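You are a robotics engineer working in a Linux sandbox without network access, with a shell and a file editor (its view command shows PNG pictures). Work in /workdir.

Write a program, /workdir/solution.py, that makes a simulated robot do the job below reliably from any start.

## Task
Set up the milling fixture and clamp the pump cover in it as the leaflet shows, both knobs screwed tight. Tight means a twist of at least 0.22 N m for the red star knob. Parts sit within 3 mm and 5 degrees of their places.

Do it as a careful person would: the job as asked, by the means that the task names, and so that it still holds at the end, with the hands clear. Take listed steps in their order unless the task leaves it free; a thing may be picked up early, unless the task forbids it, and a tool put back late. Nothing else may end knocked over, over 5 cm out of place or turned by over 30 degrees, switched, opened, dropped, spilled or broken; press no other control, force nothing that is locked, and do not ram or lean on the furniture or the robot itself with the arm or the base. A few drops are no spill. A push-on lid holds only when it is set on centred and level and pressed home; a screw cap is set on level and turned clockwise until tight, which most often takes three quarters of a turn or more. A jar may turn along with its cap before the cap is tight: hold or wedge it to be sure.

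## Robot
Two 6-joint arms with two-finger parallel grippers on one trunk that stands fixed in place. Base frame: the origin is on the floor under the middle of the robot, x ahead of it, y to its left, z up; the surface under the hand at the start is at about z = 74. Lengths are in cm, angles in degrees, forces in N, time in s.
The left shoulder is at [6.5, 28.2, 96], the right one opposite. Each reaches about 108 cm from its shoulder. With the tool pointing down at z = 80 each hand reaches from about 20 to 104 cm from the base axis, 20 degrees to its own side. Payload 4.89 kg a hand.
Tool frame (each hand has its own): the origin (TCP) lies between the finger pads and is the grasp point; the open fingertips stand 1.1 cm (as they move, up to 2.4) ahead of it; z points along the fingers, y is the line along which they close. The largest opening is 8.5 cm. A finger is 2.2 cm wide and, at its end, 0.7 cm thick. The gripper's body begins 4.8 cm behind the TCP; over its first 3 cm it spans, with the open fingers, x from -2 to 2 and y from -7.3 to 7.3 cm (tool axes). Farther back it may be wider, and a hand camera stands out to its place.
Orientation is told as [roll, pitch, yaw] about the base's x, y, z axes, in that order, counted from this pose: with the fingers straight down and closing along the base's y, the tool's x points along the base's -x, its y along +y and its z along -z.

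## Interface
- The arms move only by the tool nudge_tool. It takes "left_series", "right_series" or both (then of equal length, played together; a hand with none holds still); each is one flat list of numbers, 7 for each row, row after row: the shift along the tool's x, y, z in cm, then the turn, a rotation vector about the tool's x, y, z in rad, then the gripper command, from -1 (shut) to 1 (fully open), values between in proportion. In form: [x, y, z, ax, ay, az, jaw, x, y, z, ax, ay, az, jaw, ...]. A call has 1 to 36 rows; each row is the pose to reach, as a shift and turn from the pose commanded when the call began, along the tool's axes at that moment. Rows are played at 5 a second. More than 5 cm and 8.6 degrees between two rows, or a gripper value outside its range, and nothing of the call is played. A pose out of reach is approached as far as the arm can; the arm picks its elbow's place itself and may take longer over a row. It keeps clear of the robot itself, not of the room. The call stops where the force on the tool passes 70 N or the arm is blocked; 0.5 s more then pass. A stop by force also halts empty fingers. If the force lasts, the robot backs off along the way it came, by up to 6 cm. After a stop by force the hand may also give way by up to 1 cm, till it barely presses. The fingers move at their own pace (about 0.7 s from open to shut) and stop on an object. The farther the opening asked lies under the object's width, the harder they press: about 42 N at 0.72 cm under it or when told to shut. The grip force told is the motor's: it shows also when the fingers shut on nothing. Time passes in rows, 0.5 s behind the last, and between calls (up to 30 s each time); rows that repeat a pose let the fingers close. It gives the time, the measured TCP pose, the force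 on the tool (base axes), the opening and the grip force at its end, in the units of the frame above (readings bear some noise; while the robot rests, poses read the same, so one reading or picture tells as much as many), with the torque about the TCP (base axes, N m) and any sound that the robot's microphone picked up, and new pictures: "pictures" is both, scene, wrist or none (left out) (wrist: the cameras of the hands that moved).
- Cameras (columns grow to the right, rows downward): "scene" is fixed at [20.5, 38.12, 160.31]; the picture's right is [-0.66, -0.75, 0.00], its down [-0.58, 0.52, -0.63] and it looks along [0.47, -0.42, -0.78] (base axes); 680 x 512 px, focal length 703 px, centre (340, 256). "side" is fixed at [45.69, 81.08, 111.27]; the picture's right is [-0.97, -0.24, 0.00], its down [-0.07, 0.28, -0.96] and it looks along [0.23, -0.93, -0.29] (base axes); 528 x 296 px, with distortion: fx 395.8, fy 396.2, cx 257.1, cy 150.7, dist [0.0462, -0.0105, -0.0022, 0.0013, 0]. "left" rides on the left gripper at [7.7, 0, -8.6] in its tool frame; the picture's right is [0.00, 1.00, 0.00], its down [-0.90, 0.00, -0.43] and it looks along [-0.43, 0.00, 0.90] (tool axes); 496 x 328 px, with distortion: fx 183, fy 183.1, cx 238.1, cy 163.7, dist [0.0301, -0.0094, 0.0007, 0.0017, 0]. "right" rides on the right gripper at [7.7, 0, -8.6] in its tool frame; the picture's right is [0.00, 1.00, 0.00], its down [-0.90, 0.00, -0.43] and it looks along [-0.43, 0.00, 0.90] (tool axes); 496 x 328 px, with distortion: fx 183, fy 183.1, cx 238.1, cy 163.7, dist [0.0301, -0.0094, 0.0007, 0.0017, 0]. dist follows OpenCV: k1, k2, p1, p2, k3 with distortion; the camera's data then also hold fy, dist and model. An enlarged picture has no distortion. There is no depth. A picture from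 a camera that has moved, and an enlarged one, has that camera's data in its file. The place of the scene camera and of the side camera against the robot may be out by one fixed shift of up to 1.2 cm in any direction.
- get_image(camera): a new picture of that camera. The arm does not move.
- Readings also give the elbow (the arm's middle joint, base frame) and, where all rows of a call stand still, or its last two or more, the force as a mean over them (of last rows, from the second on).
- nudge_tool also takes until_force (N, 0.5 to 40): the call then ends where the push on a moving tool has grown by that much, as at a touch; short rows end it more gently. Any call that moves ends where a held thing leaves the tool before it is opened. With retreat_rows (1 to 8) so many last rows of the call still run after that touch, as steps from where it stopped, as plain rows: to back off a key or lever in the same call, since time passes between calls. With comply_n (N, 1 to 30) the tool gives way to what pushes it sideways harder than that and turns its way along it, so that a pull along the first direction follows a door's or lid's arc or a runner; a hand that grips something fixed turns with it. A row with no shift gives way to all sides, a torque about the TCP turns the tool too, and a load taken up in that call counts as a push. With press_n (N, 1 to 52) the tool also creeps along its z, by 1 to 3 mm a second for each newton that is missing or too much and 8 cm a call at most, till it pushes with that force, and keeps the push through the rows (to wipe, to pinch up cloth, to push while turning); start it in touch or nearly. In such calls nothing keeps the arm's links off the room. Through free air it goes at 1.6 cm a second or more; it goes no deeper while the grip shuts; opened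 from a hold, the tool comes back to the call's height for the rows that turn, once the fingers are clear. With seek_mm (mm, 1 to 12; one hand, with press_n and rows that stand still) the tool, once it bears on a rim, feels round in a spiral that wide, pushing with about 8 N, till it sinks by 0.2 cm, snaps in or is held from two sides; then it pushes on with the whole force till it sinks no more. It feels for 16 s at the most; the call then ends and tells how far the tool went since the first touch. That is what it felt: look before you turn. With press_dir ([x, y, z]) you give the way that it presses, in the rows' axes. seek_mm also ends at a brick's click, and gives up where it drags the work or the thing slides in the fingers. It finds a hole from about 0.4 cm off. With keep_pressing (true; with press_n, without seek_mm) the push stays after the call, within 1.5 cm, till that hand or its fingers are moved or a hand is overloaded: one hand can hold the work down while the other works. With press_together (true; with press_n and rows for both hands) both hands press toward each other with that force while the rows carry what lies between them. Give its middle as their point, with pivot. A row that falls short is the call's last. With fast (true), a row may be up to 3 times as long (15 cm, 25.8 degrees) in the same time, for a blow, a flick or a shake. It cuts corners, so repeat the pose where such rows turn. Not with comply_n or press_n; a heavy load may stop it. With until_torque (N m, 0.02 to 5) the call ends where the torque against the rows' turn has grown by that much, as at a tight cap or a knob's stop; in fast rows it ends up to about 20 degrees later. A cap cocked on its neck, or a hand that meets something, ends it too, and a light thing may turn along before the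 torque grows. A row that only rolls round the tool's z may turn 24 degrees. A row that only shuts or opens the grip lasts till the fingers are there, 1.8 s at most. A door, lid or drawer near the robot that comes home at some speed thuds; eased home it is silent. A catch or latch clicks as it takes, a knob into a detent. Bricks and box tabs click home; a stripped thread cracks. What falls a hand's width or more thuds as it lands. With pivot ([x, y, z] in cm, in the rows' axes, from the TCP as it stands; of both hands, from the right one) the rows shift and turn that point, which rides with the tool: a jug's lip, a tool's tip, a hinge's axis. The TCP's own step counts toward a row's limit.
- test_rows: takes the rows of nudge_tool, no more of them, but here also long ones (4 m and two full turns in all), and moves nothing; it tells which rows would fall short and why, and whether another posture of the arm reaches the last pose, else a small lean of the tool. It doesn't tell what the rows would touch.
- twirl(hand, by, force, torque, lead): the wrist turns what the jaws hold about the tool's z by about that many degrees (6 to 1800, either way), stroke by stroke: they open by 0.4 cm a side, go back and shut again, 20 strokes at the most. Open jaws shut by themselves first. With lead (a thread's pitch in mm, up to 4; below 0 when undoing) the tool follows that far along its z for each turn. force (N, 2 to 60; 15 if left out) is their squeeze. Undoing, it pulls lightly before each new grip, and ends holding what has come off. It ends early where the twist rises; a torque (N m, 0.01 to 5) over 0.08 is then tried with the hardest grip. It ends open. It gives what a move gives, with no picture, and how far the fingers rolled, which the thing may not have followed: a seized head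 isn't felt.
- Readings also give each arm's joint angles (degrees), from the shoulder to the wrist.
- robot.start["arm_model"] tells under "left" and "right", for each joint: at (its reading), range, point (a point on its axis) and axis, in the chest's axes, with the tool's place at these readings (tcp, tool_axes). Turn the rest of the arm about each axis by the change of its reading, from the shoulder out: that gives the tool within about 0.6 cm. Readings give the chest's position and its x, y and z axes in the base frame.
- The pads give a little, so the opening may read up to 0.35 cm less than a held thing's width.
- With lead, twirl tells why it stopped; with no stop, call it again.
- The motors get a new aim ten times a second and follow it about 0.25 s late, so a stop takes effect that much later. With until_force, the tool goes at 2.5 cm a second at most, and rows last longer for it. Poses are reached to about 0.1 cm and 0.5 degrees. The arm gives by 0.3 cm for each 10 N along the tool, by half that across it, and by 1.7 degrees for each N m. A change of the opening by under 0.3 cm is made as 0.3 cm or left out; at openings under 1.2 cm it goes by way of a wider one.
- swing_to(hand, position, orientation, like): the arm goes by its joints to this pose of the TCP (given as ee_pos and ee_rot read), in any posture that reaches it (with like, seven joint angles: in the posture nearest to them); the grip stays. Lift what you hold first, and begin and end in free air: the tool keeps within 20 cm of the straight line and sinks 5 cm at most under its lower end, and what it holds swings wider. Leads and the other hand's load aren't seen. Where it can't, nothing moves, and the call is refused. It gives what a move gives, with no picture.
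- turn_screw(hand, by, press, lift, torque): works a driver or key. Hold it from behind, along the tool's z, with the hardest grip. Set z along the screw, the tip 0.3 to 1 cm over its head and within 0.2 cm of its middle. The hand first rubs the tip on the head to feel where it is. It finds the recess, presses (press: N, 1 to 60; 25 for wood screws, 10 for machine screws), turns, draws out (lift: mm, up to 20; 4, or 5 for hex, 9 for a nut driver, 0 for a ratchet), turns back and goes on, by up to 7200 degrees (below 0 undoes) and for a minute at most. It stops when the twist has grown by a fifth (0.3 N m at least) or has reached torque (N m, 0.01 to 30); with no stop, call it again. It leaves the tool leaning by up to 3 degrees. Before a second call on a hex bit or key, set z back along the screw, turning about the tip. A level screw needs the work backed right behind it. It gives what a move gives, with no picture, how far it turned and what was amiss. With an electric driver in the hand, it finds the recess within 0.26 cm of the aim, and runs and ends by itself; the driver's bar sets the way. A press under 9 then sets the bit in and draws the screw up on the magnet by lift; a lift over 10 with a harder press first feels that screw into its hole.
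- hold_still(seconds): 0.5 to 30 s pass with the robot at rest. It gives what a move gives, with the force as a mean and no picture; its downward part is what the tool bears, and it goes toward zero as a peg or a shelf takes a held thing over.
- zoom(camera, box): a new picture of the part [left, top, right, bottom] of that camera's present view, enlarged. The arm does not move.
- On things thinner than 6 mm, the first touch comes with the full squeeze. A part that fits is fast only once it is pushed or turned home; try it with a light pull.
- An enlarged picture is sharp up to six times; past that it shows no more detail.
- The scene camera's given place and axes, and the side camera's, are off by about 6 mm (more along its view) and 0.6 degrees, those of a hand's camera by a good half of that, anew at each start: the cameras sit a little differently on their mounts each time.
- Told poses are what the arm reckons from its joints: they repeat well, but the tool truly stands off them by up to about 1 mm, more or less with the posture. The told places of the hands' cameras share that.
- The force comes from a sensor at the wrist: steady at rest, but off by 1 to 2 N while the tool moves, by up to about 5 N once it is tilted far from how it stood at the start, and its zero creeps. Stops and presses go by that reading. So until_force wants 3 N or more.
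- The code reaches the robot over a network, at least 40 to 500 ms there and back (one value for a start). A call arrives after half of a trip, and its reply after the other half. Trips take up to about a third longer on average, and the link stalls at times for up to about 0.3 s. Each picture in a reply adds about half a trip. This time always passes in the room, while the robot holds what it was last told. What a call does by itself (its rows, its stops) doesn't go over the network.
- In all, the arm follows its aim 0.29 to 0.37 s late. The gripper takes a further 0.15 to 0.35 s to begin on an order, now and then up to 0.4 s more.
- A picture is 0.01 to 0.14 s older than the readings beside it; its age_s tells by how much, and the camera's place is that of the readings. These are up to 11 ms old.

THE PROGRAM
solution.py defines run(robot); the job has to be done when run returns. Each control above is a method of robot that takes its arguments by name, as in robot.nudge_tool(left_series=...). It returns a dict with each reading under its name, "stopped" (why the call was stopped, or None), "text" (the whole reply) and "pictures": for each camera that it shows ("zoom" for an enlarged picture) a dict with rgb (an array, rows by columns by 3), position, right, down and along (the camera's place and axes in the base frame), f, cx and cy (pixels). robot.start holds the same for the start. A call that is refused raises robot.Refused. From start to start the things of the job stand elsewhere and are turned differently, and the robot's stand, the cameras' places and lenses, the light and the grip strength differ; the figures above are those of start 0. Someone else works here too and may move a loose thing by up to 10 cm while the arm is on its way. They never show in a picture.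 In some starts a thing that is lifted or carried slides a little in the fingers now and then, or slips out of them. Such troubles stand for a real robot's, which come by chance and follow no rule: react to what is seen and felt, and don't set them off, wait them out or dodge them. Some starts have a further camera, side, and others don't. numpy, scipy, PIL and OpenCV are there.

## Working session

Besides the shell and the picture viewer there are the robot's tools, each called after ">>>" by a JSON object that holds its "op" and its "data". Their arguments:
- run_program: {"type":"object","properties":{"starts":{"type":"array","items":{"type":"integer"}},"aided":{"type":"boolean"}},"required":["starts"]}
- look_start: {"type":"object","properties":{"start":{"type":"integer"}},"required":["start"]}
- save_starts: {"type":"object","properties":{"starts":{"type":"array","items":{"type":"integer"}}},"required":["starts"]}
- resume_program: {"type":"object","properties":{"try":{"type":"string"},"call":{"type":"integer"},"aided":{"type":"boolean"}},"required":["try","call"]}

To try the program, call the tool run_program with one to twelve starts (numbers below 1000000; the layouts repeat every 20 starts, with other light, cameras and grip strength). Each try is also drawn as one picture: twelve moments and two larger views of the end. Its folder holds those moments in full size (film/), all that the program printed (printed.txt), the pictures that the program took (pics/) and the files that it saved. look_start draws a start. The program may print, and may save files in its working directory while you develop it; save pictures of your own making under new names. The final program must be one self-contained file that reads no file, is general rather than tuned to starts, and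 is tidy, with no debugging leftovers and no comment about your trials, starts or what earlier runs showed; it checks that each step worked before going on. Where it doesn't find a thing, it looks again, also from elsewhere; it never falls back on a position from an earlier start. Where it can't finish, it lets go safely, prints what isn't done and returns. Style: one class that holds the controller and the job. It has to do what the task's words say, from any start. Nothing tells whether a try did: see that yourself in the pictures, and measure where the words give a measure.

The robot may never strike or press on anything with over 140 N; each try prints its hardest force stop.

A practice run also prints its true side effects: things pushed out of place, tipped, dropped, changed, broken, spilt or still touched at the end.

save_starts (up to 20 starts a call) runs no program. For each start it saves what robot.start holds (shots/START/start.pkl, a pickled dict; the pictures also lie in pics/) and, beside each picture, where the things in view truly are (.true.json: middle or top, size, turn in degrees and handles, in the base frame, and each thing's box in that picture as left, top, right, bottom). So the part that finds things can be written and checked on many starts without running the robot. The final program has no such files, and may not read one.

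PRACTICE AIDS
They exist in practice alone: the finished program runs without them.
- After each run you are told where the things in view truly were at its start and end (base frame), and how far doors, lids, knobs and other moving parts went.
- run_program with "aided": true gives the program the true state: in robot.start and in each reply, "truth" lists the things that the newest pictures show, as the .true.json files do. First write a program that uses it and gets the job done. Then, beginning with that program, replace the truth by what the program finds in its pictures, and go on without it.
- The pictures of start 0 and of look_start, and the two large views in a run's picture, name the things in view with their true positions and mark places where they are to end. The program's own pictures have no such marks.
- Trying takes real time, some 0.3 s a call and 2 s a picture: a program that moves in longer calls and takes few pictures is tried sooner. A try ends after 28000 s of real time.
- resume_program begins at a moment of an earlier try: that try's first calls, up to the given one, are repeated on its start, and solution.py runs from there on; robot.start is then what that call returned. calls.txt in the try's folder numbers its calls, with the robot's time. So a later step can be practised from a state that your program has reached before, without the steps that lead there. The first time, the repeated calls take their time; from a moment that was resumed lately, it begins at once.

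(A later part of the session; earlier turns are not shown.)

>>> {"op": "run_program", "data": {"starts": [2,3,4,5,7,8,9,10,11,15]}}

```text
start 2: the program ran to its end; ended at 954 s after 427 calls; force stops 0; side effects: none; picture: runs/012_start2/film.png
truly, at the start (base frame, cm): rest pad middle [80.9, 15.8, 75.5], turned -92.0 degrees; heel post middle [56.9, 32.5, 76.3], turned 69.0 degrees; rest pad middle [79.0, -11.1, 75.5], turned 122.0 degrees; heel post middle [83.4, 43.7, 76.3], turned 167.0 degrees; large locating pin middle [82.0, 27.9, 76.3], turned 86.0 degrees; small locating pin middle [76.0, 5.6, 76.3], turned 137.0 degrees; aluminium pump cover middle [52.8, -0.3, 74.8], turned -2.0 degrees; strap clamp middle [55.5, -34.3, 74.6], turned -86.0 degrees; thick washer middle [69.9, -34.0, 74.4], turned -23.0 degrees; strap clamp middle [58.6, -22.2, 74.6], turned 96.0 degrees; thick washer middle [51.5, -15.0, 74.4], turned 108.0 degrees; red star knob middle [73.9, -26.3, 75.1], turned 60.0 degrees; red star knob middle [69.4, -40.6, 75.1], turned -168.0 degrees; white pin stand middle [66.5, 28.0, 75.0], turned -90.0 degrees
truly, at the end (base frame, cm): rest pad middle [67.5, -5.4, 77.5], turned 55.0 degrees; heel post middle [67.5, 11.8, 78.3], turned 148.0 degrees; rest pad middle [67.5, 5.4, 77.5], turned -157.0 degrees; heel post middle [67.5, -11.8, 78.3], turned -116.0 degrees; large locating pin middle [66.7, 2.0, 78.3], turned 170.0 degrees; small locating pin middle [68.4, -2.2, 78.3], turned 55.0 degrees; aluminium pump cover middle [67.6, 0.1, 79.8], turned -90.0 degrees; strap clamp middle [67.5, -8.8, 81.2], turned -90.0 degrees; thick washer middle [67.5, -8.6, 82.2], turned 66.0 degrees; strap clamp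 middle [67.6, 9.2, 81.2], turned 90.0 degrees; thick washer middle [67.6, 8.6, 82.2], turned 174.0 degrees; red star knob middle [67.5, 8.6, 83.7], turned 111.0 degrees; red star knob middle [67.5, -8.6, 83.7], turned -94.0 degrees; white pin stand middle [66.5, 28.0, 75.0], turned -90.0 degrees
 13 pos [67.47, 8.67, 86.09] F [-0.2, -0.3, -0.1] Tz -0.11 w 3.32 stopped in row 11 (right hand): the torque grew by the amount asked; the commanded pose is 
  [798s #357 r] screw_down(star knob (left)) -> None Tz [-0.01  0.07  0.48]
  [802s #360 r] on_seat(star knob (left)) -> <star knob [67.59  8.64 83.89] tilt 0 yaw -86 q 0.86> 
[802s #360 r] attempt(star knob (right), None) ...
  [808s #363 r] look_over([ 69.57 -40.54  75.35]) -> None 
  [808s #364 r] inspect(<star knob [ 69.52 -40.61  75.35] tilt 0 yaw 66 q 0.72>) -> <star knob [ 69.52 -40.59  75.36] tilt 0 yaw 66 q 0.88> 
      #368 {'until_force': 7} rows 9 pos [69.49, -40.56, 77.33] F [0.2, 0.3, 0.3] Tz 0.02 w 4.48  
  [819s #369 r] take(<star knob [ 69.52 -40.59  75.36] tilt 0 yaw 66 q 0.88>) -> <grip at [ 69.52 -40.59  77.27] lean 0 yaw -24 goal None> 
  [825s #371 r] check_hold() -> True <[-0.08  0.03  3.25] tilt 179.1 yaw 89.8>
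      #373 {'until_force': 4} rows 9 pos [67.52, -8.61, 86.72] F [-3.7, 3.4, -1.3] Tz 0.03 w 3.32 stopped in row 9 (right hand): the force on the tool changed by as much as was asked; the  
      #374 {'press_n': 6} rows 27 pos [67.53, -8.58, 86.65] F [-4.2, -1.9, 4.7] Tz 0.05 w 3.32  
      #375 {'until_force': 12} rows 18 pos [67.53, -8.57, 86.65] F [-4.5, -2.3, -2.1] Tz -0.01 w 3.32 stopped in row 10 (right hand): the force on the tool changed by as much as was asked; the 
  [839s #375 r] thread_takes() -> True 
[839s #375 r] screw_down(star knob (right)) ...
      #380 {'until_torque': 0.12} rows 13 pos [67.54, -8.56, 86.14] F [-4.3, -0.4, 2.2] Tz 0.02 w 3.32  
      #385 {'until_torque': 0.12} rows 13 pos [67.57, -8.53, 86.05] F [-2.2, 2.4, -0.5] Tz 0.02 w 3.32  
      #390 {'until_torque': 0.12} rows 13 pos [67.58, -8.51, 86.07] F [-1.5, 2.8, -0.1] Tz 0.01 w 3.32  
      #395 {'until_torque': 0.12} rows 13 pos [67.61, -8.48, 86.05] F [-1.0, 2.0, 0.1] Tz 0.03 w 3.32  
      #400 {'until_torque': 0.12} rows 13 pos [67.58, -8.51, 86.0] F [-0.8, 1.9, 0.5] Tz 0.03 w 3.32  
      #405 {'until_torque': 0.12} rows 13 pos [67.57, -8.52, 86.0] F [-1.5, 1.8, -0.2] Tz 0.03 w 3.32  
      #410 {'until_torque': 0.12} rows 13 pos [67.47, -8.5, 86.03] F [-2.3, -0.6, 0.1] Tz -0.09 w 3.32 stopped in row 12 (right hand): the torque grew by the amount asked; the commanded pose is 
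  [942s #420 r] screw_down(star knob (right)) -> None Tz [-0.11 -0.01  0.43]
  [946s #423 r] on_seat(star knob (right)) -> <star knob [67.61 -8.55 83.88] tilt 0 yaw -76 q 0.86> 
END t 954.1 calls 427 cpu 71

start 3: the program ran to its end; ended at 918 s after 442 calls; force stops 0; side effects: none; picture: runs/012_start3/film.png
truly, at the start (base frame, cm): rest pad middle [41.8, 8.3, 75.5], turned 167.0 degrees; heel post middle [69.0, 11.0, 74.9], turned -50.0 degrees; rest pad middle [71.3, 17.9, 75.5], turned 93.0 degrees; heel post middle [42.7, -1.8, 76.3], turned 160.0 degrees; large locating pin middle [69.7, 43.2, 76.3], turned -158.0 degrees; small locating pin middle [37.9, 3.7, 76.3], turned 144.0 degrees; aluminium pump cover middle [47.0, -24.4, 74.8], turned 151.0 degrees; strap clamp middle [61.1, -32.2, 74.6], turned -114.0 degrees; thick washer middle [71.1, -5.8, 74.4], turned -73.0 degrees; strap clamp middle [51.2, -41.5, 74.6], turned 93.0 degrees; thick washer middle [76.6, -38.2, 74.4], turned -180.0 degrees; red star knob middle [36.3, -25.8, 75.1], turned 19.0 degrees; red star knob middle [57.4, -41.7, 75.1], turned 77.0 degrees; white pin stand middle [56.5, 28.0, 75.0], turned -90.0 degrees; leaflet middle [88.7, 4.8, 87.3], turned -83.0 degrees
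truly, at the end (base frame, cm): rest pad middle [57.5, 5.4, 77.5], turned -87.0 degrees; heel post middle [57.5, 11.8, 78.3], turned 13.0 degrees; rest pad middle [57.5, -5.4, 77.5], turned 8.0 degrees; heel post middle [57.5, -11.8, 78.3], turned -149.0 degrees; large locating pin middle [56.7, 2.0, 78.3], turned -79.0 degrees; small locating pin middle [58.4, -2.2, 78.3], turned 89.0 degrees; aluminium pump cover middle [57.4, -0.1, 79.8], turned -90.0 degrees; strap clamp middle [57.5, 9.0, 81.2], turned 89.0 degrees; thick washer middle [57.4, 8.6, 82.2], turned 1.0 degrees; strap clamp middle [57.4, -9.1, 81.2], turned -90.0 degrees; thick washer middle [57.5, -8.6, 82.2], turned 93.0 degrees; red star knob middle [57.5, 8.6, 83.7], turned 76.0 degrees; red star knob middle [57.5, -8.6, 83.7], turned 145.0 degrees; white pin stand middle [56.5, 28.0, 75.0], turned -90.0 degrees; leaflet middle [88.7, 4.8, 87.3], turned -83.0 degrees
torque': 0.12} rows 13 pos [57.47, 8.64, 86.0] F [0.3, 0.8, 0.8] Tz -0.15 w 3.31 stopped in row 13 (right hand): the torque grew by the amount asked; the commanded pose is 
  [772s #371 r] screw_down(star knob (left)) -> None Tz [-0.04 -0.03  0.47]
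  [776s #374 r] on_seat(star knob (left)) -> <star knob [57.49  8.54 83.89] tilt 0 yaw -51 q 0.79> 
[776s #374 r] attempt(star knob (right), None) ...
  [782s #377 r] look_over([ 57.38 -41.75  75.3 ]) -> None 
  [782s #378 r] inspect(<star knob [ 57.36 -41.77  75.3 ] tilt 0 yaw 23 q 0.77>) -> <star knob [ 57.38 -41.76  75.32] tilt 0 yaw 22 q 0.89> 
      #382 {'until_force': 7} rows 9 pos [57.34, -41.76, 77.26] F [-0.4, 0.0, 1.4] Tz 0.01 w 4.52  
  [793s #383 r] take(<star knob [ 57.38 -41.76  75.32] tilt 0 yaw 22 q 0.89>) -> <grip at [ 57.38 -41.76  77.22] lean 0 yaw -32 goal None> 
  [798s #385 r] check_hold() -> True <[ 0.02 -0.08  3.3 ] tilt 179.0 yaw 126.2>
      #387 {'until_force': 4} rows 9 pos [57.5, -8.57, 86.66] F [3.4, 3.1, -2.0] Tz -0.01 w 3.31 stopped in row 9 (right hand): the force on the tool changed by as much as was asked; the  
      #388 {'press_n': 6} rows 27 pos [57.46, -8.61, 86.61] F [-0.2, 4.5, 4.8] Tz 0.03 w 3.31  
      #389 {'until_force': 12} rows 18 pos [57.46, -8.61, 86.61] F [-2.0, 3.1, 0.5] Tz 0.02 w 3.31 stopped in row 8 (right hand): the force on the tool changed by as much as was asked; the  
  [812s #389 r] thread_takes() -> True 
[812s #389 r] screw_down(star knob (right)) ...
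      #394 {'until_torque': 0.12} rows 13 pos [57.52, -8.55, 86.01] F [2.0, 3.8, 1.5] Tz 0.03 w 3.31  
      #399 {'until_torque': 0.12} rows 13 pos [57.45, -8.6, 86.08] F [0.5, 4.2, 2.0] Tz 0.04 w 3.31  
      #404 {'until_torque': 0.12} rows 13 pos [57.48, -8.6, 86.02] F [0.9, 4.6, 1.1] Tz 0.03 w 3.31  
      #409 {'until_torque': 0.12} rows 13 pos [57.56, -8.5, 86.07] F [1.9, 7.7, 2.0] Tz 0.04 w 3.31  
      #414 {'until_torque': 0.12} rows 13 pos [57.49, -8.6, 86.0] F [-1.2, 3.0, 0.7] Tz 0.03 w 3.31  
      #419 {'until_torque': 0.12} rows 13 pos [57.55, -8.5, 86.04] F [1.8, 8.5, 2.3] Tz -0.03 w 3.31  
      #424 {'until_torque': 0.12} rows 13 pos [57.48, -8.56, 86.01] F [-0.6, 0.2, 1.5] Tz -0.13 w 3.31 stopped in row 12 (right hand): the torque grew by the amount asked; the commanded pose is 
  [907s #435 r] screw_down(star knob (right)) -> None Tz [ 0.13 -0.21  0.49]
  [910s #438 r] on_seat(star knob (right)) -> <star knob [57.47 -8.66 83.86] tilt 0 yaw -54 q 0.89> 
END t 918.3 calls 442 cpu 78

start 4: the program ran to its end; ended at 850 s after 375 calls; force stops 0; side effects: none; picture: runs/012_start4/film.png
truly, at the start (base frame, cm): rest pad middle [70.4, 13.5, 75.5], turned 92.0 degrees; heel post middle [39.4, 5.5, 76.3], turned -123.0 degrees; rest pad middle [69.9, 25.7, 75.5], turned 128.0 degrees; heel post middle [48.9, 5.5, 76.3], turned 72.0 degrees; large locating pin middle [72.3, 2.2, 76.3], turned -145.0 degrees; small locating pin middle [36.9, 32.6, 76.3], turned -118.0 degrees; aluminium pump cover middle [36.4, -7.6, 74.8], turned -84.0 degrees; strap clamp middle [61.9, -41.2, 74.6], turned 158.0 degrees; thick washer middle [71.9, -8.6, 74.4], turned -7.0 degrees; strap clamp middle [63.6, -30.0, 74.6], turned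 88.0 degrees; thick washer middle [47.9, -24.4, 74.4], turned 143.0 degrees; red star knob middle [63.6, -20.3, 75.1], turned 38.0 degrees; red star knob middle [48.2, -8.1, 75.1], turned 121.0 degrees; white pin stand middle [56.5, 28.0, 75.0], turned -90.0 degrees; leaflet middle [90.2, 3.1, 87.3], turned -91.0 degrees
truly, at the end (base frame, cm): rest pad middle [57.5, 5.4, 77.5], turned 21.0 degrees; heel post middle [57.5, -11.8, 78.3], turned 177.0 degrees; rest pad middle [57.5, -5.4, 77.5], turned 40.0 degrees; heel post middle [57.5, 11.8, 78.3], turned -11.0 degrees; large locating pin middle [56.7, 2.0, 78.3], turned 142.0 degrees; small locating pin middle [58.4, -2.2, 78.3], turned -35.0 degrees; aluminium pump cover middle [57.6, 0.0, 79.8], turned -90.0 degrees; strap clamp middle [57.5, -8.9, 81.2], turned -89.0 degrees; thick washer middle [57.6, 8.6, 82.2], turned 73.0 degrees; strap clamp middle [57.5, 9.2, 81.2], turned 90.0 degrees; thick washer middle [57.5, -8.5, 82.2], turned 53.0 degrees; red star knob middle [57.5, -8.6, 83.7], turned 78.0 degrees; red star knob middle [57.5, 8.6, 83.7], turned 150.0 degrees; white pin stand middle [56.5, 28.0, 75.0], turned -90.0 degrees
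0.12} rows 13 pos [57.51, 8.6, 86.08] F [-0.6, 0.1, 0.1] Tz -0.15 w 3.31 stopped in row 13 (right hand): the torque grew by the amount asked; the commanded pose is 
  [694s #303 r] screw_down(star knob (left)) -> None Tz [0.05 0.   0.47]
  [698s #306 r] on_seat(star knob (left)) -> <star knob [57.51  8.71 83.9 ] tilt 0 yaw -48 q 0.77> 
[698s #306 r] attempt(star knob (right), None) ...
  [704s #309 r] look_over([ 63.69 -20.12  75.32]) -> None 
  [704s #310 r] inspect(<star knob [ 63.68 -20.2   75.32] tilt 0 yaw 56 q 0.82>) -> <star knob [ 63.68 -20.17  75.34] tilt 0 yaw 56 q 0.89> 
      #314 {'until_force': 7} rows 9 pos [63.67, -20.2, 77.26] F [-0.4, 0.5, 0.0] Tz 0.02 w 4.52  
  [716s #315 r] take(<star knob [ 63.68 -20.17  75.34] tilt 0 yaw 56 q 0.89>) -> <grip at [ 63.68 -20.17  77.24] lean 0 yaw 2 goal None> 
  [721s #317 r] check_hold() -> True <[0.   0.08 3.19] tilt 180.0 yaw 126.1>
      #319 {'until_force': 4} rows 9 pos [57.52, -8.54, 86.69] F [-6.9, -1.3, 1.6] Tz 0.02 w 3.31 stopped in row 8 (right hand): the force on the tool changed by as much as was asked; the  
      #320 {'press_n': 6} rows 27 pos [57.46, -8.69, 86.62] F [-2.4, -6.1, 4.6] Tz 0.03 w 3.31  
      #321 {'until_force': 12} rows 18 pos [57.47, -8.68, 86.62] F [-2.5, -3.7, -0.6] Tz 0.01 w 3.31 stopped in row 9 (right hand): the force on the tool changed by as much as was asked; the  
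  [736s #321 r] thread_takes() -> True 
[736s #321 r] screw_down(star knob (right)) ...
      #326 {'until_torque': 0.12} rows 13 pos [57.53, -8.57, 86.05] F [0.3, -0.1, -0.4] Tz 0.04 w 3.31  
      #331 {'until_torque': 0.12} rows 13 pos [57.51, -8.6, 86.08] F [-1.9, -3.2, 1.6] Tz 0.05 w 3.31  
      #336 {'until_torque': 0.12} rows 13 pos [57.54, -8.59, 86.03] F [-2.1, -3.0, 0.4] Tz 0.05 w 3.31  
      #341 {'until_torque': 0.12} rows 13 pos [57.53, -8.55, 86.04] F [-2.7, -2.8, 0.3] Tz 0.04 w 3.31  
      #346 {'until_torque': 0.12} rows 13 pos [57.56, -8.56, 86.05] F [-2.1, -3.9, 0.8] Tz 0.03 w 3.31  
      #351 {'until_torque': 0.12} rows 13 pos [57.54, -8.6, 86.07] F [-1.9, -3.1, 0.1] Tz 0.05 w 3.31  
      #356 {'until_torque': 0.12} rows 13 pos [57.52, -8.62, 86.05] F [0.0, -0.3, 0.1] Tz -0.1 w 3.31 stopped in row 12 (right hand): the torque grew by the amount asked; the commanded pose is 
  [837s #368 r] screw_down(star knob (right)) -> None Tz [-0.18  0.17  0.49]
  [841s #371 r] on_seat(star knob (right)) -> <star knob [57.55 -8.47 83.88] tilt 0 yaw -49 q 0.87> 
END t 850.2 calls 375 cpu 59

start 5: the program ran to its end; ended at 500 s after 213 calls; force stops 0; side effects: none; picture: runs/012_start5/film.png
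truly, at the start (base frame, cm): rest pad middle [80.8, 32.8, 75.5], turned -39.0 degrees; heel post middle [61.4, 42.3, 76.3], turned -11.0 degrees; rest pad middle [77.3, 22.8, 75.5], turned -118.0 degrees; heel post middle [59.7, 29.6, 76.3], turned -64.0 degrees; large locating pin middle [59.6, 23.9, 76.3], turned -156.0 degrees; small locating pin middle [80.7, 28.5, 76.3], turned -5.0 degrees; aluminium pump cover middle [54.8, 11.5, 74.8], turned 156.0 degrees; strap clamp middle [81.6, -35.1, 74.6], turned -23.0 degrees; thick washer middle [73.5, -22.6, 74.4], turned -54.0 degrees; strap clamp middle [89.7, -11.2, 74.6], turned 170.0 degrees; thick washer middle [83.9, 2.2, 74.4], turned 72.0 degrees; red star knob middle [87.6, -26.7, 75.1], turned -97.0 degrees; red star knob middle [59.8, -9.1, 75.1], turned 75.0 degrees; white pin stand middle [71.5, 33.0, 75.0], turned -90.0 degrees
truly, at the end (base frame, cm): rest pad middle [72.5, -0.4, 77.5], turned -30.0 degrees; heel post middle [61.4, 42.3, 76.3], turned -11.0 degrees; rest pad middle [72.5, 10.4, 77.5], turned -123.0 degrees; heel post middle [59.7, 29.6, 76.3], turned -64.0 degrees; large locating pin middle [71.7, 7.0, 78.3], turned -68.0 degrees; small locating pin middle [78.1, 27.0, 75.0], turned 0.0 degrees; aluminium pump cover middle [54.8, 11.5, 74.8], turned 156.0 degrees; strap clamp middle [81.6, -35.1, 74.6], turned -23.0 degrees; thick washer middle [73.5, -22.6, 74.4], turned -54.0 degrees; strap clamp middle [89.7, -11.2, 74.6], turned 170.0 degrees; thick washer middle [83.9, 2.2, 74.4], turned 72.0 degrees; red star knob middle [87.6, -26.7, 75.1], turned -97.0 degrees; red star knob middle [59.8, -9.1, 75.1], turned 75.0 degrees; white pin stand middle [71.5, 33.0, 75.0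], turned -90.0 degrees
, None) ...
  [371s #157 l] look_over([78.11 26.99 75.09]) -> None 
  [371s #158 l] inspect(<small pin [78.08 26.97 75.09] tilt 90 yaw 80 q 0.86>) -> <small pin [78.11 27.   75.08] tilt 90 yaw 81 q 0.87> 
Trying again: the hands cannot get at the small pin.
[378s #159 r] recover() ...
[382s #161 r] attempt(small pin (right), None) ...
  [389s #165 l] look_over([78.11 27.   75.08]) -> None 
  [389s #166 l] inspect(<small pin [78.06 26.98 75.07] tilt 90 yaw 82 q 0.85>) -> <small pin [78.09 27.01 75.07] tilt 90 yaw 84 q 0.87> 
Trying again: the hands cannot get at the small pin.
[396s #167 r] recover() ...
[400s #169 r] attempt(small pin (right), None) ...
  [407s #173 l] look_over([78.09 27.01 75.07]) -> None 
  [407s #174 l] inspect(<small pin [78.1  26.96 75.06] tilt 90 yaw 84 q 0.86>) -> <small pin [78.13 27.   75.06] tilt 90 yaw 84 q 0.88> 
Trying again: the hands cannot get at the small pin.
[416s #175 r] recover() ...
[419s #177 r] attempt(small pin (right), None) ...
  [426s #181 l] look_over([78.13 27.   75.06]) -> None 
  [426s #182 l] inspect(<small pin [78.1  26.96 75.05] tilt 90 yaw 85 q 0.85>) -> <small pin [78.14 26.99 75.05] tilt 90 yaw 83 q 0.88> 
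Trying again: the hands cannot get at the small pin.
[434s #183 r] recover() ...
[437s #185 r] attempt(small pin (right), None) ...
  [444s #189 l] look_over([78.14 26.99 75.05]) -> None 
  [444s #190 l] inspect(<small pin [78.1  26.95 75.05] tilt 90 yaw 84 q 0.86>) -> <small pin [78.13 26.99 75.04] tilt 90 yaw 84 q 0.88> 
Trying again: the hands cannot get at the small pin.
[452s #191 r] recover() ...
[456s #193 r] attempt(small pin (right), None) ...
  [463s #197 l] look_over([78.13 26.99 75.04]) -> None 
  [463s #198 l] inspect(<small pin [78.09 26.94 75.04] tilt 90 yaw 84 q 0.86>) -> <small pin [78.11 26.98 75.04] tilt 90 yaw 84 q 0.88> 
Trying again: the hands cannot get at the small pin.
[470s #199 r] recover() ...
[474s #201 r] attempt(small pin (right), None) ...
  [481s #205 l] look_over([78.11 26.98 75.04]) -> None 
  [481s #206 l] inspect(<small pin [78.1  26.95 75.03] tilt 90 yaw 84 q 0.88>) -> <small pin [78.12 26.99 75.03] tilt 90 yaw 85 q 0.89> 
Trying again: the hands cannot get at the small pin.
[489s #207 r] recover() ...
Stopped: the small pin (right) could not be fitted.
Not done: small pin (right), pump cover (middle), heel post (left), heel post (right), strap (left), strap (right), washer (left), washer (right), star knob (left), star knob (right)
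END t 499.7 calls 213 cpu 70

start 7: the program ran to its end; ended at 823 s after 385 calls; force stops 0; side effects: none; picture: runs/012_start7/film.png
truly, at the start (base frame, cm): rest pad middle [62.6, 34.7, 75.5], turned 160.0 degrees; heel post middle [44.7, 8.5, 76.3], turned -126.0 degrees; rest pad middle [76.1, 11.7, 75.5], turned -97.0 degrees; heel post middle [55.5, 11.3, 76.3], turned 176.0 degrees; large locating pin middle [63.1, 8.1, 75.2], turned -4.0 degrees; small locating pin middle [50.2, 32.0, 76.3], turned 175.0 degrees; aluminium pump cover middle [45.8, -3.7, 74.8], turned 134.0 degrees; strap clamp middle [74.1, -31.0, 74.6], turned 164.0 degrees; thick washer middle [46.7, -26.9, 74.4], turned -72.0 degrees; strap clamp middle [72.5, -40.2, 74.6], turned -21.0 degrees; thick washer middle [45.7, -40.4, 74.4], turned 23.0 degrees; red star knob middle [58.2, -33.7, 75.1], turned -24.0 degrees; red star knob middle [65.0, -41.4, 75.1], turned -89.0 degrees; white pin stand middle [61.5, 18.0, 75.0], turned -90.0 degrees
truly, at the end (base frame, cm): rest pad middle [62.5, -15.4, 77.5], turned -112.0 degrees; heel post middle [62.5, -21.8, 78.3], turned 176.0 degrees; rest pad middle [62.5, -4.6, 77.5], turned 178.0 degrees; heel post middle [62.5, 1.8, 78.3], turned 110.0 degrees; large locating pin middle [61.7, -8.0, 78.3], turned -11.0 degrees; small locating pin middle [63.4, -12.2, 78.3], turned 88.0 degrees; aluminium pump cover middle [62.6, -10.0, 79.8], turned -90.0 degrees; strap clamp middle [62.5, -0.9, 81.2], turned 90.0 degrees; thick washer middle [62.6, -1.4, 82.2], turned 15.0 degrees; strap clamp middle [62.5, -18.9, 81.2], turned -90.0 degrees; thick washer middle [62.5, -18.5, 82.2], turned -54.0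 degrees; red star knob middle [62.5, -1.4, 83.7], turned 47.0 degrees; red star knob middle [62.5, -18.6, 83.7], turned -30.0 degrees; white pin stand middle [61.5, 18.0, 75.0], turned -90.0 degrees
13 pos [62.51, -1.37, 86.02] F [-0.7, 0.7, -0.7] Tz -0.11 w 3.32 stopped in row 12 (right hand): the torque grew by the amount asked; the commanded pose is 
  [676s #314 r] screw_down(star knob (left)) -> None Tz [-0.03  0.    0.45]
  [680s #317 r] on_seat(star knob (left)) -> <star knob [62.59 -1.34 83.9 ] tilt 0 yaw -79 q 0.86> 
[680s #317 r] attempt(star knob (right), None) ...
  [686s #320 r] look_over([ 65.07 -41.38  75.32]) -> None 
  [686s #321 r] inspect(<star knob [ 65.06 -41.43  75.31] tilt 0 yaw 1 q 0.85>) -> <star knob [ 65.06 -41.41  75.33] tilt 0 yaw 1 q 0.90> 
      #325 {'until_force': 7} rows 9 pos [65.11, -41.45, 77.23] F [0.6, -0.1, 0.1] Tz 0.02 w 4.52  
  [697s #326 r] take(<star knob [ 65.06 -41.41  75.33] tilt 0 yaw 1 q 0.90>) -> <grip at [ 65.06 -41.41  77.23] lean 0 yaw -17 goal None> 
  [702s #328 r] check_hold() -> True <[0.06 0.07 3.16] tilt 178.8 yaw 161.9>
      #330 {'until_force': 4} rows 9 pos [62.53, -18.46, 86.6] F [-4.5, 0.2, 0.2] Tz 0.02 w 3.32 stopped in row 8 (right hand): the force on the tool changed by as much as was asked; the  
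      #331 {'press_n': 6} rows 27 pos [62.49, -18.7, 86.52] F [-3.2, -4.0, 6.8] Tz 0.05 w 3.32  
      #332 {'until_force': 12} rows 18 pos [62.49, -18.7, 86.52] F [0.2, 0.0, -1.5] Tz 0.0 w 3.32 stopped in row 10 (right hand): the force on the tool changed by as much as was asked; the 
  [715s #332 r] thread_takes() -> True 
[715s #332 r] screw_down(star knob (right)) ...
      #337 {'until_torque': 0.12} rows 13 pos [62.56, -18.57, 85.96] F [0.7, 0.0, -0.6] Tz 0.05 w 3.32  
      #342 {'until_torque': 0.12} rows 13 pos [62.6, -18.51, 85.99] F [-3.4, 0.3, -0.5] Tz 0.04 w 3.32  
      #347 {'until_torque': 0.12} rows 13 pos [62.59, -18.53, 86.01] F [-3.2, 1.2, -0.6] Tz 0.05 w 3.32  
      #352 {'until_torque': 0.12} rows 13 pos [62.58, -18.53, 86.02] F [-3.8, 1.0, -0.9] Tz 0.04 w 3.32  
      #357 {'until_torque': 0.12} rows 13 pos [62.59, -18.5, 86.03] F [-0.8, 3.8, -0.5] Tz 0.05 w 3.32  
      #362 {'until_torque': 0.12} rows 13 pos [62.58, -18.55, 86.02] F [-3.1, 1.5, 0.0] Tz 0.04 w 3.32  
      #367 {'until_torque': 0.12} rows 13 pos [62.53, -18.54, 85.97] F [0.6, 0.0, -0.6] Tz -0.13 w 3.32 stopped in row 12 (right hand): the torque grew by the amount asked; the commanded pose is 
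  [811s #378 r] screw_down(star knob (right)) -> None Tz [-0.11  0.06  0.48]
  [815s #381 r] on_seat(star knob (right)) -> <star knob [ 62.61 -18.52  83.9 ] tilt 0 yaw -84 q 0.88> 
END t 823.1 calls 385 cpu 64

start 8: the program ran to its end; ended at 504 s after 278 calls; force stops 0; side effects: none; picture: runs/012_start8/film.png
truly, at the start (base frame, cm): rest pad middle [92.1, 18.8, 75.5], turned 15.0 degrees; heel post middle [78.1, 38.1, 76.3], turned -27.0 degrees; rest pad middle [61.7, -15.0, 75.5], turned 75.0 degrees; heel post middle [88.8, 10.7, 76.3], turned -145.0 degrees; large locating pin middle [80.7, 32.6, 76.3], turned -103.0 degrees; small locating pin middle [61.2, 16.1, 76.3], turned 64.0 degrees; aluminium pump cover middle [55.2, 4.8, 74.8], turned -82.0 degrees; strap clamp middle [87.8, -23.6, 74.6], turned -116.0 degrees; thick washer middle [50.5, -42.0, 74.4], turned -18.0 degrees; strap clamp middle [67.4, -37.6, 74.6], turned 106.0 degrees; thick washer middle [59.5, -8.5, 74.4], turned 50.0 degrees; red star knob middle [84.4, -11.4, 75.1], turned 143.0 degrees; red star knob middle [95.6, -40.7, 75.1], turned 21.0 degrees; white pin stand middle [71.5, 23.0, 75.0], turned -90.0 degrees
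truly, at the end (base frame, cm): rest pad middle [90.0, 21.0, 75.2], turned -95.0 degrees; heel post middle [78.1, 38.1, 76.3], turned -27.0 degrees; rest pad middle [72.5, 0.4, 77.5], turned 160.0 degrees; heel post middle [88.8, 10.7, 76.3], turned -145.0 degrees; large locating pin middle [80.7, 32.6, 76.3], turned -103.0 degrees; small locating pin middle [61.2, 16.1, 76.3], turned 64.0 degrees; aluminium pump cover middle [55.2, 4.8, 74.8], turned -82.0 degrees; strap clamp middle [87.8, -23.6, 74.6], turned -116.0 degrees; thick washer middle [50.5, -42.0, 74.4], turned -18.0 degrees; strap clamp middle [67.4, -37.6, 74.6], turned 106.0 degrees; thick washer middle [59.5, -8.5, 74.4], turned 50.0 degrees; red star knob middle [84.4, -11.4, 75.1], turned 143.0 degrees; red star knob middle [95.6, -40.7, 75.1], turned 21.0 degrees; white pin stand middle [71.5, 23.0, 75.0], turned -90.0 degrees
6 0.01 1.71] tilt 90.3 yaw -112.8>
      #224 {'until_force': 3.5} rows 9 pos [90.67, 20.93, 77.03] F [-0.3, -0.3, -1.0] Tz 0.02 w 2.36  
[425s #226 l] attempt(rest pad (right), None) ...
  [428s #229 l] look_over([90.01 21.   75.33]) -> None 
  [428s #230 l] inspect(<rest pad [89.9  20.96 75.32] tilt 90 yaw -68 q 0.80>) -> <rest pad [89.93 20.98 75.3 ] tilt 90 yaw -68 q 0.81> 
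      #234 {'until_force': 7} rows 10 pos [90.63, 20.93, 76.95] F [-0.3, -0.8, 0.0] Tz 0.03 w 3.38  
  [438s #235 l] take(<rest pad [89.93 20.98 75.3 ] tilt 90 yaw -68 q 0.81>) -> <grip at [90.62 20.92 76.89] lean 1 yaw -5 goal 90> 
[438s #235 l] set_down(90) ...
  [441s #238 l] check_hold() -> True <[2.12 0.02 1.84] tilt 89.5 yaw -56.8>
      #240 {'until_force': 3.5} rows 9 pos [90.6, 20.94, 77.18] F [0.1, -0.6, -0.8] Tz 0.02 w 2.36  
[448s #242 l] attempt(rest pad (right), None) ...
  [451s #245 l] look_over([89.99 21.   75.33]) -> None 
  [451s #246 l] inspect(<rest pad [90.11 20.95 75.32] tilt 90 yaw -109 q 0.80>) -> <rest pad [90.16 20.97 75.3 ] tilt 90 yaw -109 q 0.80> 
      #250 {'until_force': 7} rows 10 pos [90.83, 20.94, 76.89] F [-0.5, -0.8, -0.8] Tz 0.01 w 3.38  
  [461s #251 l] take(<rest pad [90.16 20.97 75.3 ] tilt 90 yaw -109 q 0.80>) -> <grip at [90.86 20.92 76.88] lean 1 yaw -4 goal 90> 
[461s #251 l] set_down(90) ...
  [464s #254 l] check_hold() -> True <[2.12 0.01 1.83] tilt 89.9 yaw -74.3>
      #256 {'until_force': 3.5} rows 10 pos [90.65, 20.96, 77.13] F [-0.4, -0.7, -0.8] Tz 0.03 w 2.36  
[472s #258 l] attempt(rest pad (right), None) ...
  [475s #261 l] look_over([90.05 21.02 75.29]) -> None 
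  [475s #262 l] inspect(<rest pad [90.13 20.95 75.29] tilt 90 yaw -78 q 0.82>) -> <rest pad [90.16 20.97 75.27] tilt 90 yaw -78 q 0.80> 
      #266 {'until_force': 7} rows 10 pos [90.83, 20.94, 76.86] F [-0.3, -0.6, -0.3] Tz 0.03 w 3.38  
  [485s #267 l] take(<rest pad [90.16 20.97 75.27] tilt 90 yaw -78 q 0.80>) -> <grip at [90.86 20.91 76.85] lean 1 yaw -5 goal 90> 
[485s #267 l] set_down(90) ...
  [488s #270 l] check_hold() -> True <[2.1  0.01 1.79] tilt 89.5 yaw -35.2>
      #272 {'until_force': 3.5} rows 10 pos [90.54, 20.92, 77.08] F [-0.3, -0.3, -0.7] Tz 0.01 w 2.36  
Stopped: the rest pad (right) could not be fitted.
Not done: rest pad (right), large pin (left), small pin (right), pump cover (middle), heel post (left), heel post (right), strap (left), strap (right), washer (left), washer (right), star knob (left), star knob (right)
END t 504.1 calls 278 cpu 65

start 9: the program ran to its end; ended at 912 s after 439 calls; force stops 0; side effects: none; picture: runs/012_start9/film.png
truly, at the start (base frame, cm): rest pad middle [41.1, 14.6, 75.5], turned -133.0 degrees; heel post middle [40.0, 7.8, 76.3], turned -67.0 degrees; rest pad middle [61.4, 24.4, 75.5], turned -165.0 degrees; heel post middle [51.4, 41.3, 76.3], turned 170.0 degrees; large locating pin middle [60.6, -7.0, 76.3], turned -95.0 degrees; small locating pin middle [69.5, 5.2, 76.3], turned -176.0 degrees; aluminium pump cover middle [36.0, -5.2, 74.8], turned 128.0 degrees; strap clamp middle [61.6, -29.5, 74.6], turned -168.0 degrees; thick washer middle [47.8, -39.3, 74.4], turned 110.0 degrees; strap clamp middle [42.2, -29.3, 74.6], turned 169.0 degrees; thick washer middle [30.0, -16.0, 74.4], turned 24.0 degrees; red star knob middle [36.3, -20.7, 75.1], turned 136.0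 degrees; red star knob middle [37.9, -34.8, 75.1], turned 4.0 degrees; white pin stand middle [49.5, 25.8, 75.0], turned -86.0 degrees; leaflet middle [83.4, -1.8, 87.3], turned -95.0 degrees
truly, at the end (base frame, cm): rest pad middle [52.5, 0.4, 77.5], turned 168.0 degrees; heel post middle [52.5, 6.8, 78.3], turned -125.0 degrees; rest pad middle [52.5, -10.4, 77.5], turned 108.0 degrees; heel post middle [52.5, -16.8, 78.3], turned -117.0 degrees; large locating pin middle [51.7, -3.0, 78.3], turned -178.0 degrees; small locating pin middle [53.4, -7.2, 78.3], turned 114.0 degrees; aluminium pump cover middle [52.5, -4.9, 79.8], turned -90.0 degrees; strap clamp middle [52.6, 4.0, 81.2], turned 90.0 degrees; thick washer middle [52.6, -13.6, 82.2], turned 31.0 degrees; strap clamp middle [52.5, -14.0, 81.2], turned -89.0 degrees; thick washer middle [52.5, 3.6, 82.2], turned 83.0 degrees; red star knob middle [52.5, 3.6, 83.7], turned 133.0 degrees; red star knob middle [52.5, -13.6, 83.7], turned 44.0 degrees; white pin stand middle [49.5, 25.8, 75.0], turned -86.0 degrees; leaflet middle [83.4, -1.8, 87.3], turned -95.0 degrees
ws 13 pos [52.45, 3.68, 85.93] F [-0.1, 0.3, -0.2] Tz -0.08 w 3.31 stopped in row 12 (right hand): the torque grew by the amount asked; the commanded pose is 
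  [767s #365 r] screw_down(star knob (left)) -> None Tz [0.21 0.02 0.47]
  [770s #368 r] on_seat(star knob (left)) -> <star knob [52.46  3.61 83.78] tilt 0 yaw -65 q 0.85> 
[770s #368 r] attempt(star knob (right), None) ...
  [776s #371 r] look_over([ 37.93 -34.77  75.22]) -> None 
  [776s #372 r] inspect(<star knob [ 37.98 -34.8   75.23] tilt 0 yaw 22 q 0.79>) -> <star knob [ 37.96 -34.78  75.24] tilt 0 yaw 22 q 0.90> 
      #376 {'until_force': 7} rows 9 pos [37.86, -34.79, 77.21] F [0.2, -0.1, 0.3] Tz 0.02 w 4.49  
  [786s #377 r] take(<star knob [ 37.96 -34.78  75.24] tilt 0 yaw 22 q 0.90>) -> <grip at [ 37.96 -34.78  77.14] lean 0 yaw 4 goal None> 
  [791s #379 r] check_hold() -> True <[-0.1  -0.01  3.2 ] tilt 180.0 yaw 161.6>
      #381 {'until_force': 4} rows 9 pos [52.48, -13.65, 86.54] F [-0.2, 0.3, 0.3] Tz 0.02 w 3.31 stopped in row 9 (right hand): the force on the tool changed by as much as was asked; the  
      #382 {'press_n': 6} rows 27 pos [52.5, -13.52, 86.47] F [-2.7, -2.3, 6.3] Tz 0.05 w 3.31  
      #383 {'until_force': 12} rows 18 pos [52.5, -13.52, 86.47] F [-2.6, -1.2, -2.6] Tz 0.0 w 3.31 stopped in row 9 (right hand): the force on the tool changed by as much as was asked; the  
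  [804s #383 r] thread_takes() -> True 
[804s #383 r] screw_down(star knob (right)) ...
      #388 {'until_torque': 0.12} rows 13 pos [52.5, -13.51, 85.94] F [-0.8, 2.4, 0.0] Tz 0.04 w 3.31  
      #393 {'until_torque': 0.12} rows 13 pos [52.5, -13.56, 85.96] F [-1.0, 2.6, 3.1] Tz 0.04 w 3.31  
      #398 {'until_torque': 0.12} rows 13 pos [52.51, -13.51, 85.92] F [-0.6, 2.7, 0.5] Tz 0.03 w 3.31  
      #403 {'until_torque': 0.12} rows 13 pos [52.52, -13.52, 85.93] F [-1.0, 3.1, 0.0] Tz 0.05 w 3.31  
      #408 {'until_torque': 0.12} rows 13 pos [52.52, -13.54, 85.92] F [-1.5, 2.2, 0.2] Tz 0.04 w 3.31  
      #413 {'until_torque': 0.12} rows 13 pos [52.52, -13.5, 85.9] F [-0.3, 2.3, 0.2] Tz 0.04 w 3.31  
      #418 {'until_torque': 0.12} rows 13 pos [52.42, -13.52, 85.97] F [0.4, 0.2, -0.1] Tz -0.07 w 3.31 stopped in row 11 (right hand): the torque grew by the amount asked; the commanded pose is 
  [900s #432 r] screw_down(star knob (right)) -> None Tz [-0.09  0.08  0.47]
  [903s #435 r] on_seat(star knob (right)) -> <star knob [ 52.49 -13.54  83.79] tilt 0 yaw -82 q 0.89> 
END t 911.8 calls 439 cpu 75

start 10: the program ran to its end; ended at 890 s after 403 calls; force stops 0; side effects: none; picture: runs/012_start10/film.png
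truly, at the start (base frame, cm): rest pad middle [53.8, 30.0, 75.5], turned -167.0 degrees; heel post middle [67.7, 19.9, 76.3], turned -134.0 degrees; rest pad middle [45.4, 7.4, 75.5], turned 12.0 degrees; heel post middle [50.0, 9.9, 76.3], turned -174.0 degrees; large locating pin middle [56.5, 32.6, 76.3], turned 114.0 degrees; small locating pin middle [53.8, -4.4, 76.3], turned -102.0 degrees; aluminium pump cover middle [45.9, -22.1, 74.8], turned -120.0 degrees; strap clamp middle [68.1, -33.4, 74.6], turned -39.0 degrees; thick washer middle [48.7, -6.5, 74.4], turned -170.0 degrees; strap clamp middle [80.9, -38.0, 74.6], turned -68.0 degrees; thick washer middle [53.0, -46.3, 74.4], turned -27.0 degrees; red star knob middle [68.6, -20.7, 75.1], turned 37.0 degrees; red star knob middle [62.1, -45.4, 75.1], turned -136.0 degrees; leaflet middle [89.4, 7.0, 87.3], turned -94.0 degrees; white pin stand middle [66.4, 31.1, 75.0], turned -85.0 degrees
truly, at the end (base frame, cm): rest pad middle [62.5, -5.3, 77.5], turned -163.0 degrees; heel post middle [62.5, 11.8, 78.3], turned 149.0 degrees; rest pad middle [62.5, 5.4, 77.5], turned -70.0 degrees; heel post middle [62.5, -11.8, 78.3], turned 119.0 degrees; large locating pin middle [61.7, 2.0, 78.3], turned -156.0 degrees; small locating pin middle [63.4, -2.2, 78.3], turned 171.0 degrees; aluminium pump cover middle [62.4, 0.0, 79.8], turned -90.0 degrees; strap clamp middle [62.4, 8.9, 81.2], turned 90.0 degrees; thick washer middle [62.4, 8.6, 82.2], turned -103.0 degrees; strap clamp middle [62.6, -9.1, 81.2], turned -90.0 degrees; thick washer middle [62.5, -8.6, 82.2], turned -97.0 degrees; red star knob middle [62.5, 8.6, 83.7], turned 120.0 degrees; red star knob middle [62.5, -8.6, 83.7],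 turned -67.0 degrees; white pin stand middle [66.4, 31.1, 75.0], turned -85.0 degrees; leaflet middle [89.4, 7.0, 87.3], turned -94.0 degrees
ntil_torque': 0.12} rows 13 pos [62.49, 8.59, 86.14] F [0.5, 2.4, -0.1] Tz -0.15 w 3.32 stopped in row 13 (right hand): the torque grew by the amount asked; the commanded pose is 
  [741s #333 r] screw_down(star knob (left)) -> None Tz [0.13 0.09 0.42]
  [744s #336 r] on_seat(star knob (left)) -> <star knob [62.44  8.53 83.94] tilt 0 yaw -78 q 0.80> 
[744s #336 r] attempt(star knob (right), None) ...
  [751s #339 r] look_over([ 62.05 -45.51  75.37]) -> None 
  [751s #340 r] inspect(<star knob [ 62.06 -45.49  75.37] tilt 0 yaw 26 q 0.81>) -> <star knob [ 62.07 -45.47  75.39] tilt 0 yaw 26 q 0.89> 
      #344 {'until_force': 7} rows 9 pos [62.03, -45.44, 77.32] F [0.1, 0.8, 0.8] Tz 0.02 w 4.49  
  [762s #345 r] take(<star knob [ 62.07 -45.47  75.39] tilt 0 yaw 26 q 0.89>) -> <grip at [ 62.07 -45.47  77.3 ] lean 0 yaw -28 goal None> 
  [768s #347 r] check_hold() -> True <[-0.01 -0.07  3.25] tilt 178.7 yaw 126.1>
      #349 {'until_force': 4} rows 9 pos [62.49, -8.62, 86.72] F [4.4, 2.7, 0.2] Tz 0.01 w 3.32 stopped in row 9 (right hand): the force on the tool changed by as much as was asked; the  
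      #350 {'press_n': 6} rows 27 pos [62.53, -8.56, 86.65] F [-0.4, 6.0, 4.7] Tz 0.06 w 3.32  
      #351 {'until_force': 12} rows 18 pos [62.53, -8.56, 86.64] F [2.1, 4.3, 0.5] Tz 0.01 w 3.32 stopped in row 8 (right hand): the force on the tool changed by as much as was asked; the  
  [781s #351 r] thread_takes() -> True 
[781s #351 r] screw_down(star knob (right)) ...
      #356 {'until_torque': 0.12} rows 13 pos [62.51, -8.59, 86.12] F [2.8, 5.1, 0.2] Tz 0.06 w 3.32  
      #361 {'until_torque': 0.12} rows 13 pos [62.5, -8.57, 86.12] F [2.7, 4.9, 2.2] Tz 0.05 w 3.32  
      #366 {'until_torque': 0.12} rows 13 pos [62.51, -8.59, 86.12] F [2.0, 4.3, 1.8] Tz 0.06 w 3.32  
      #371 {'until_torque': 0.12} rows 13 pos [62.49, -8.6, 86.07] F [2.7, 5.2, 0.5] Tz 0.05 w 3.32  
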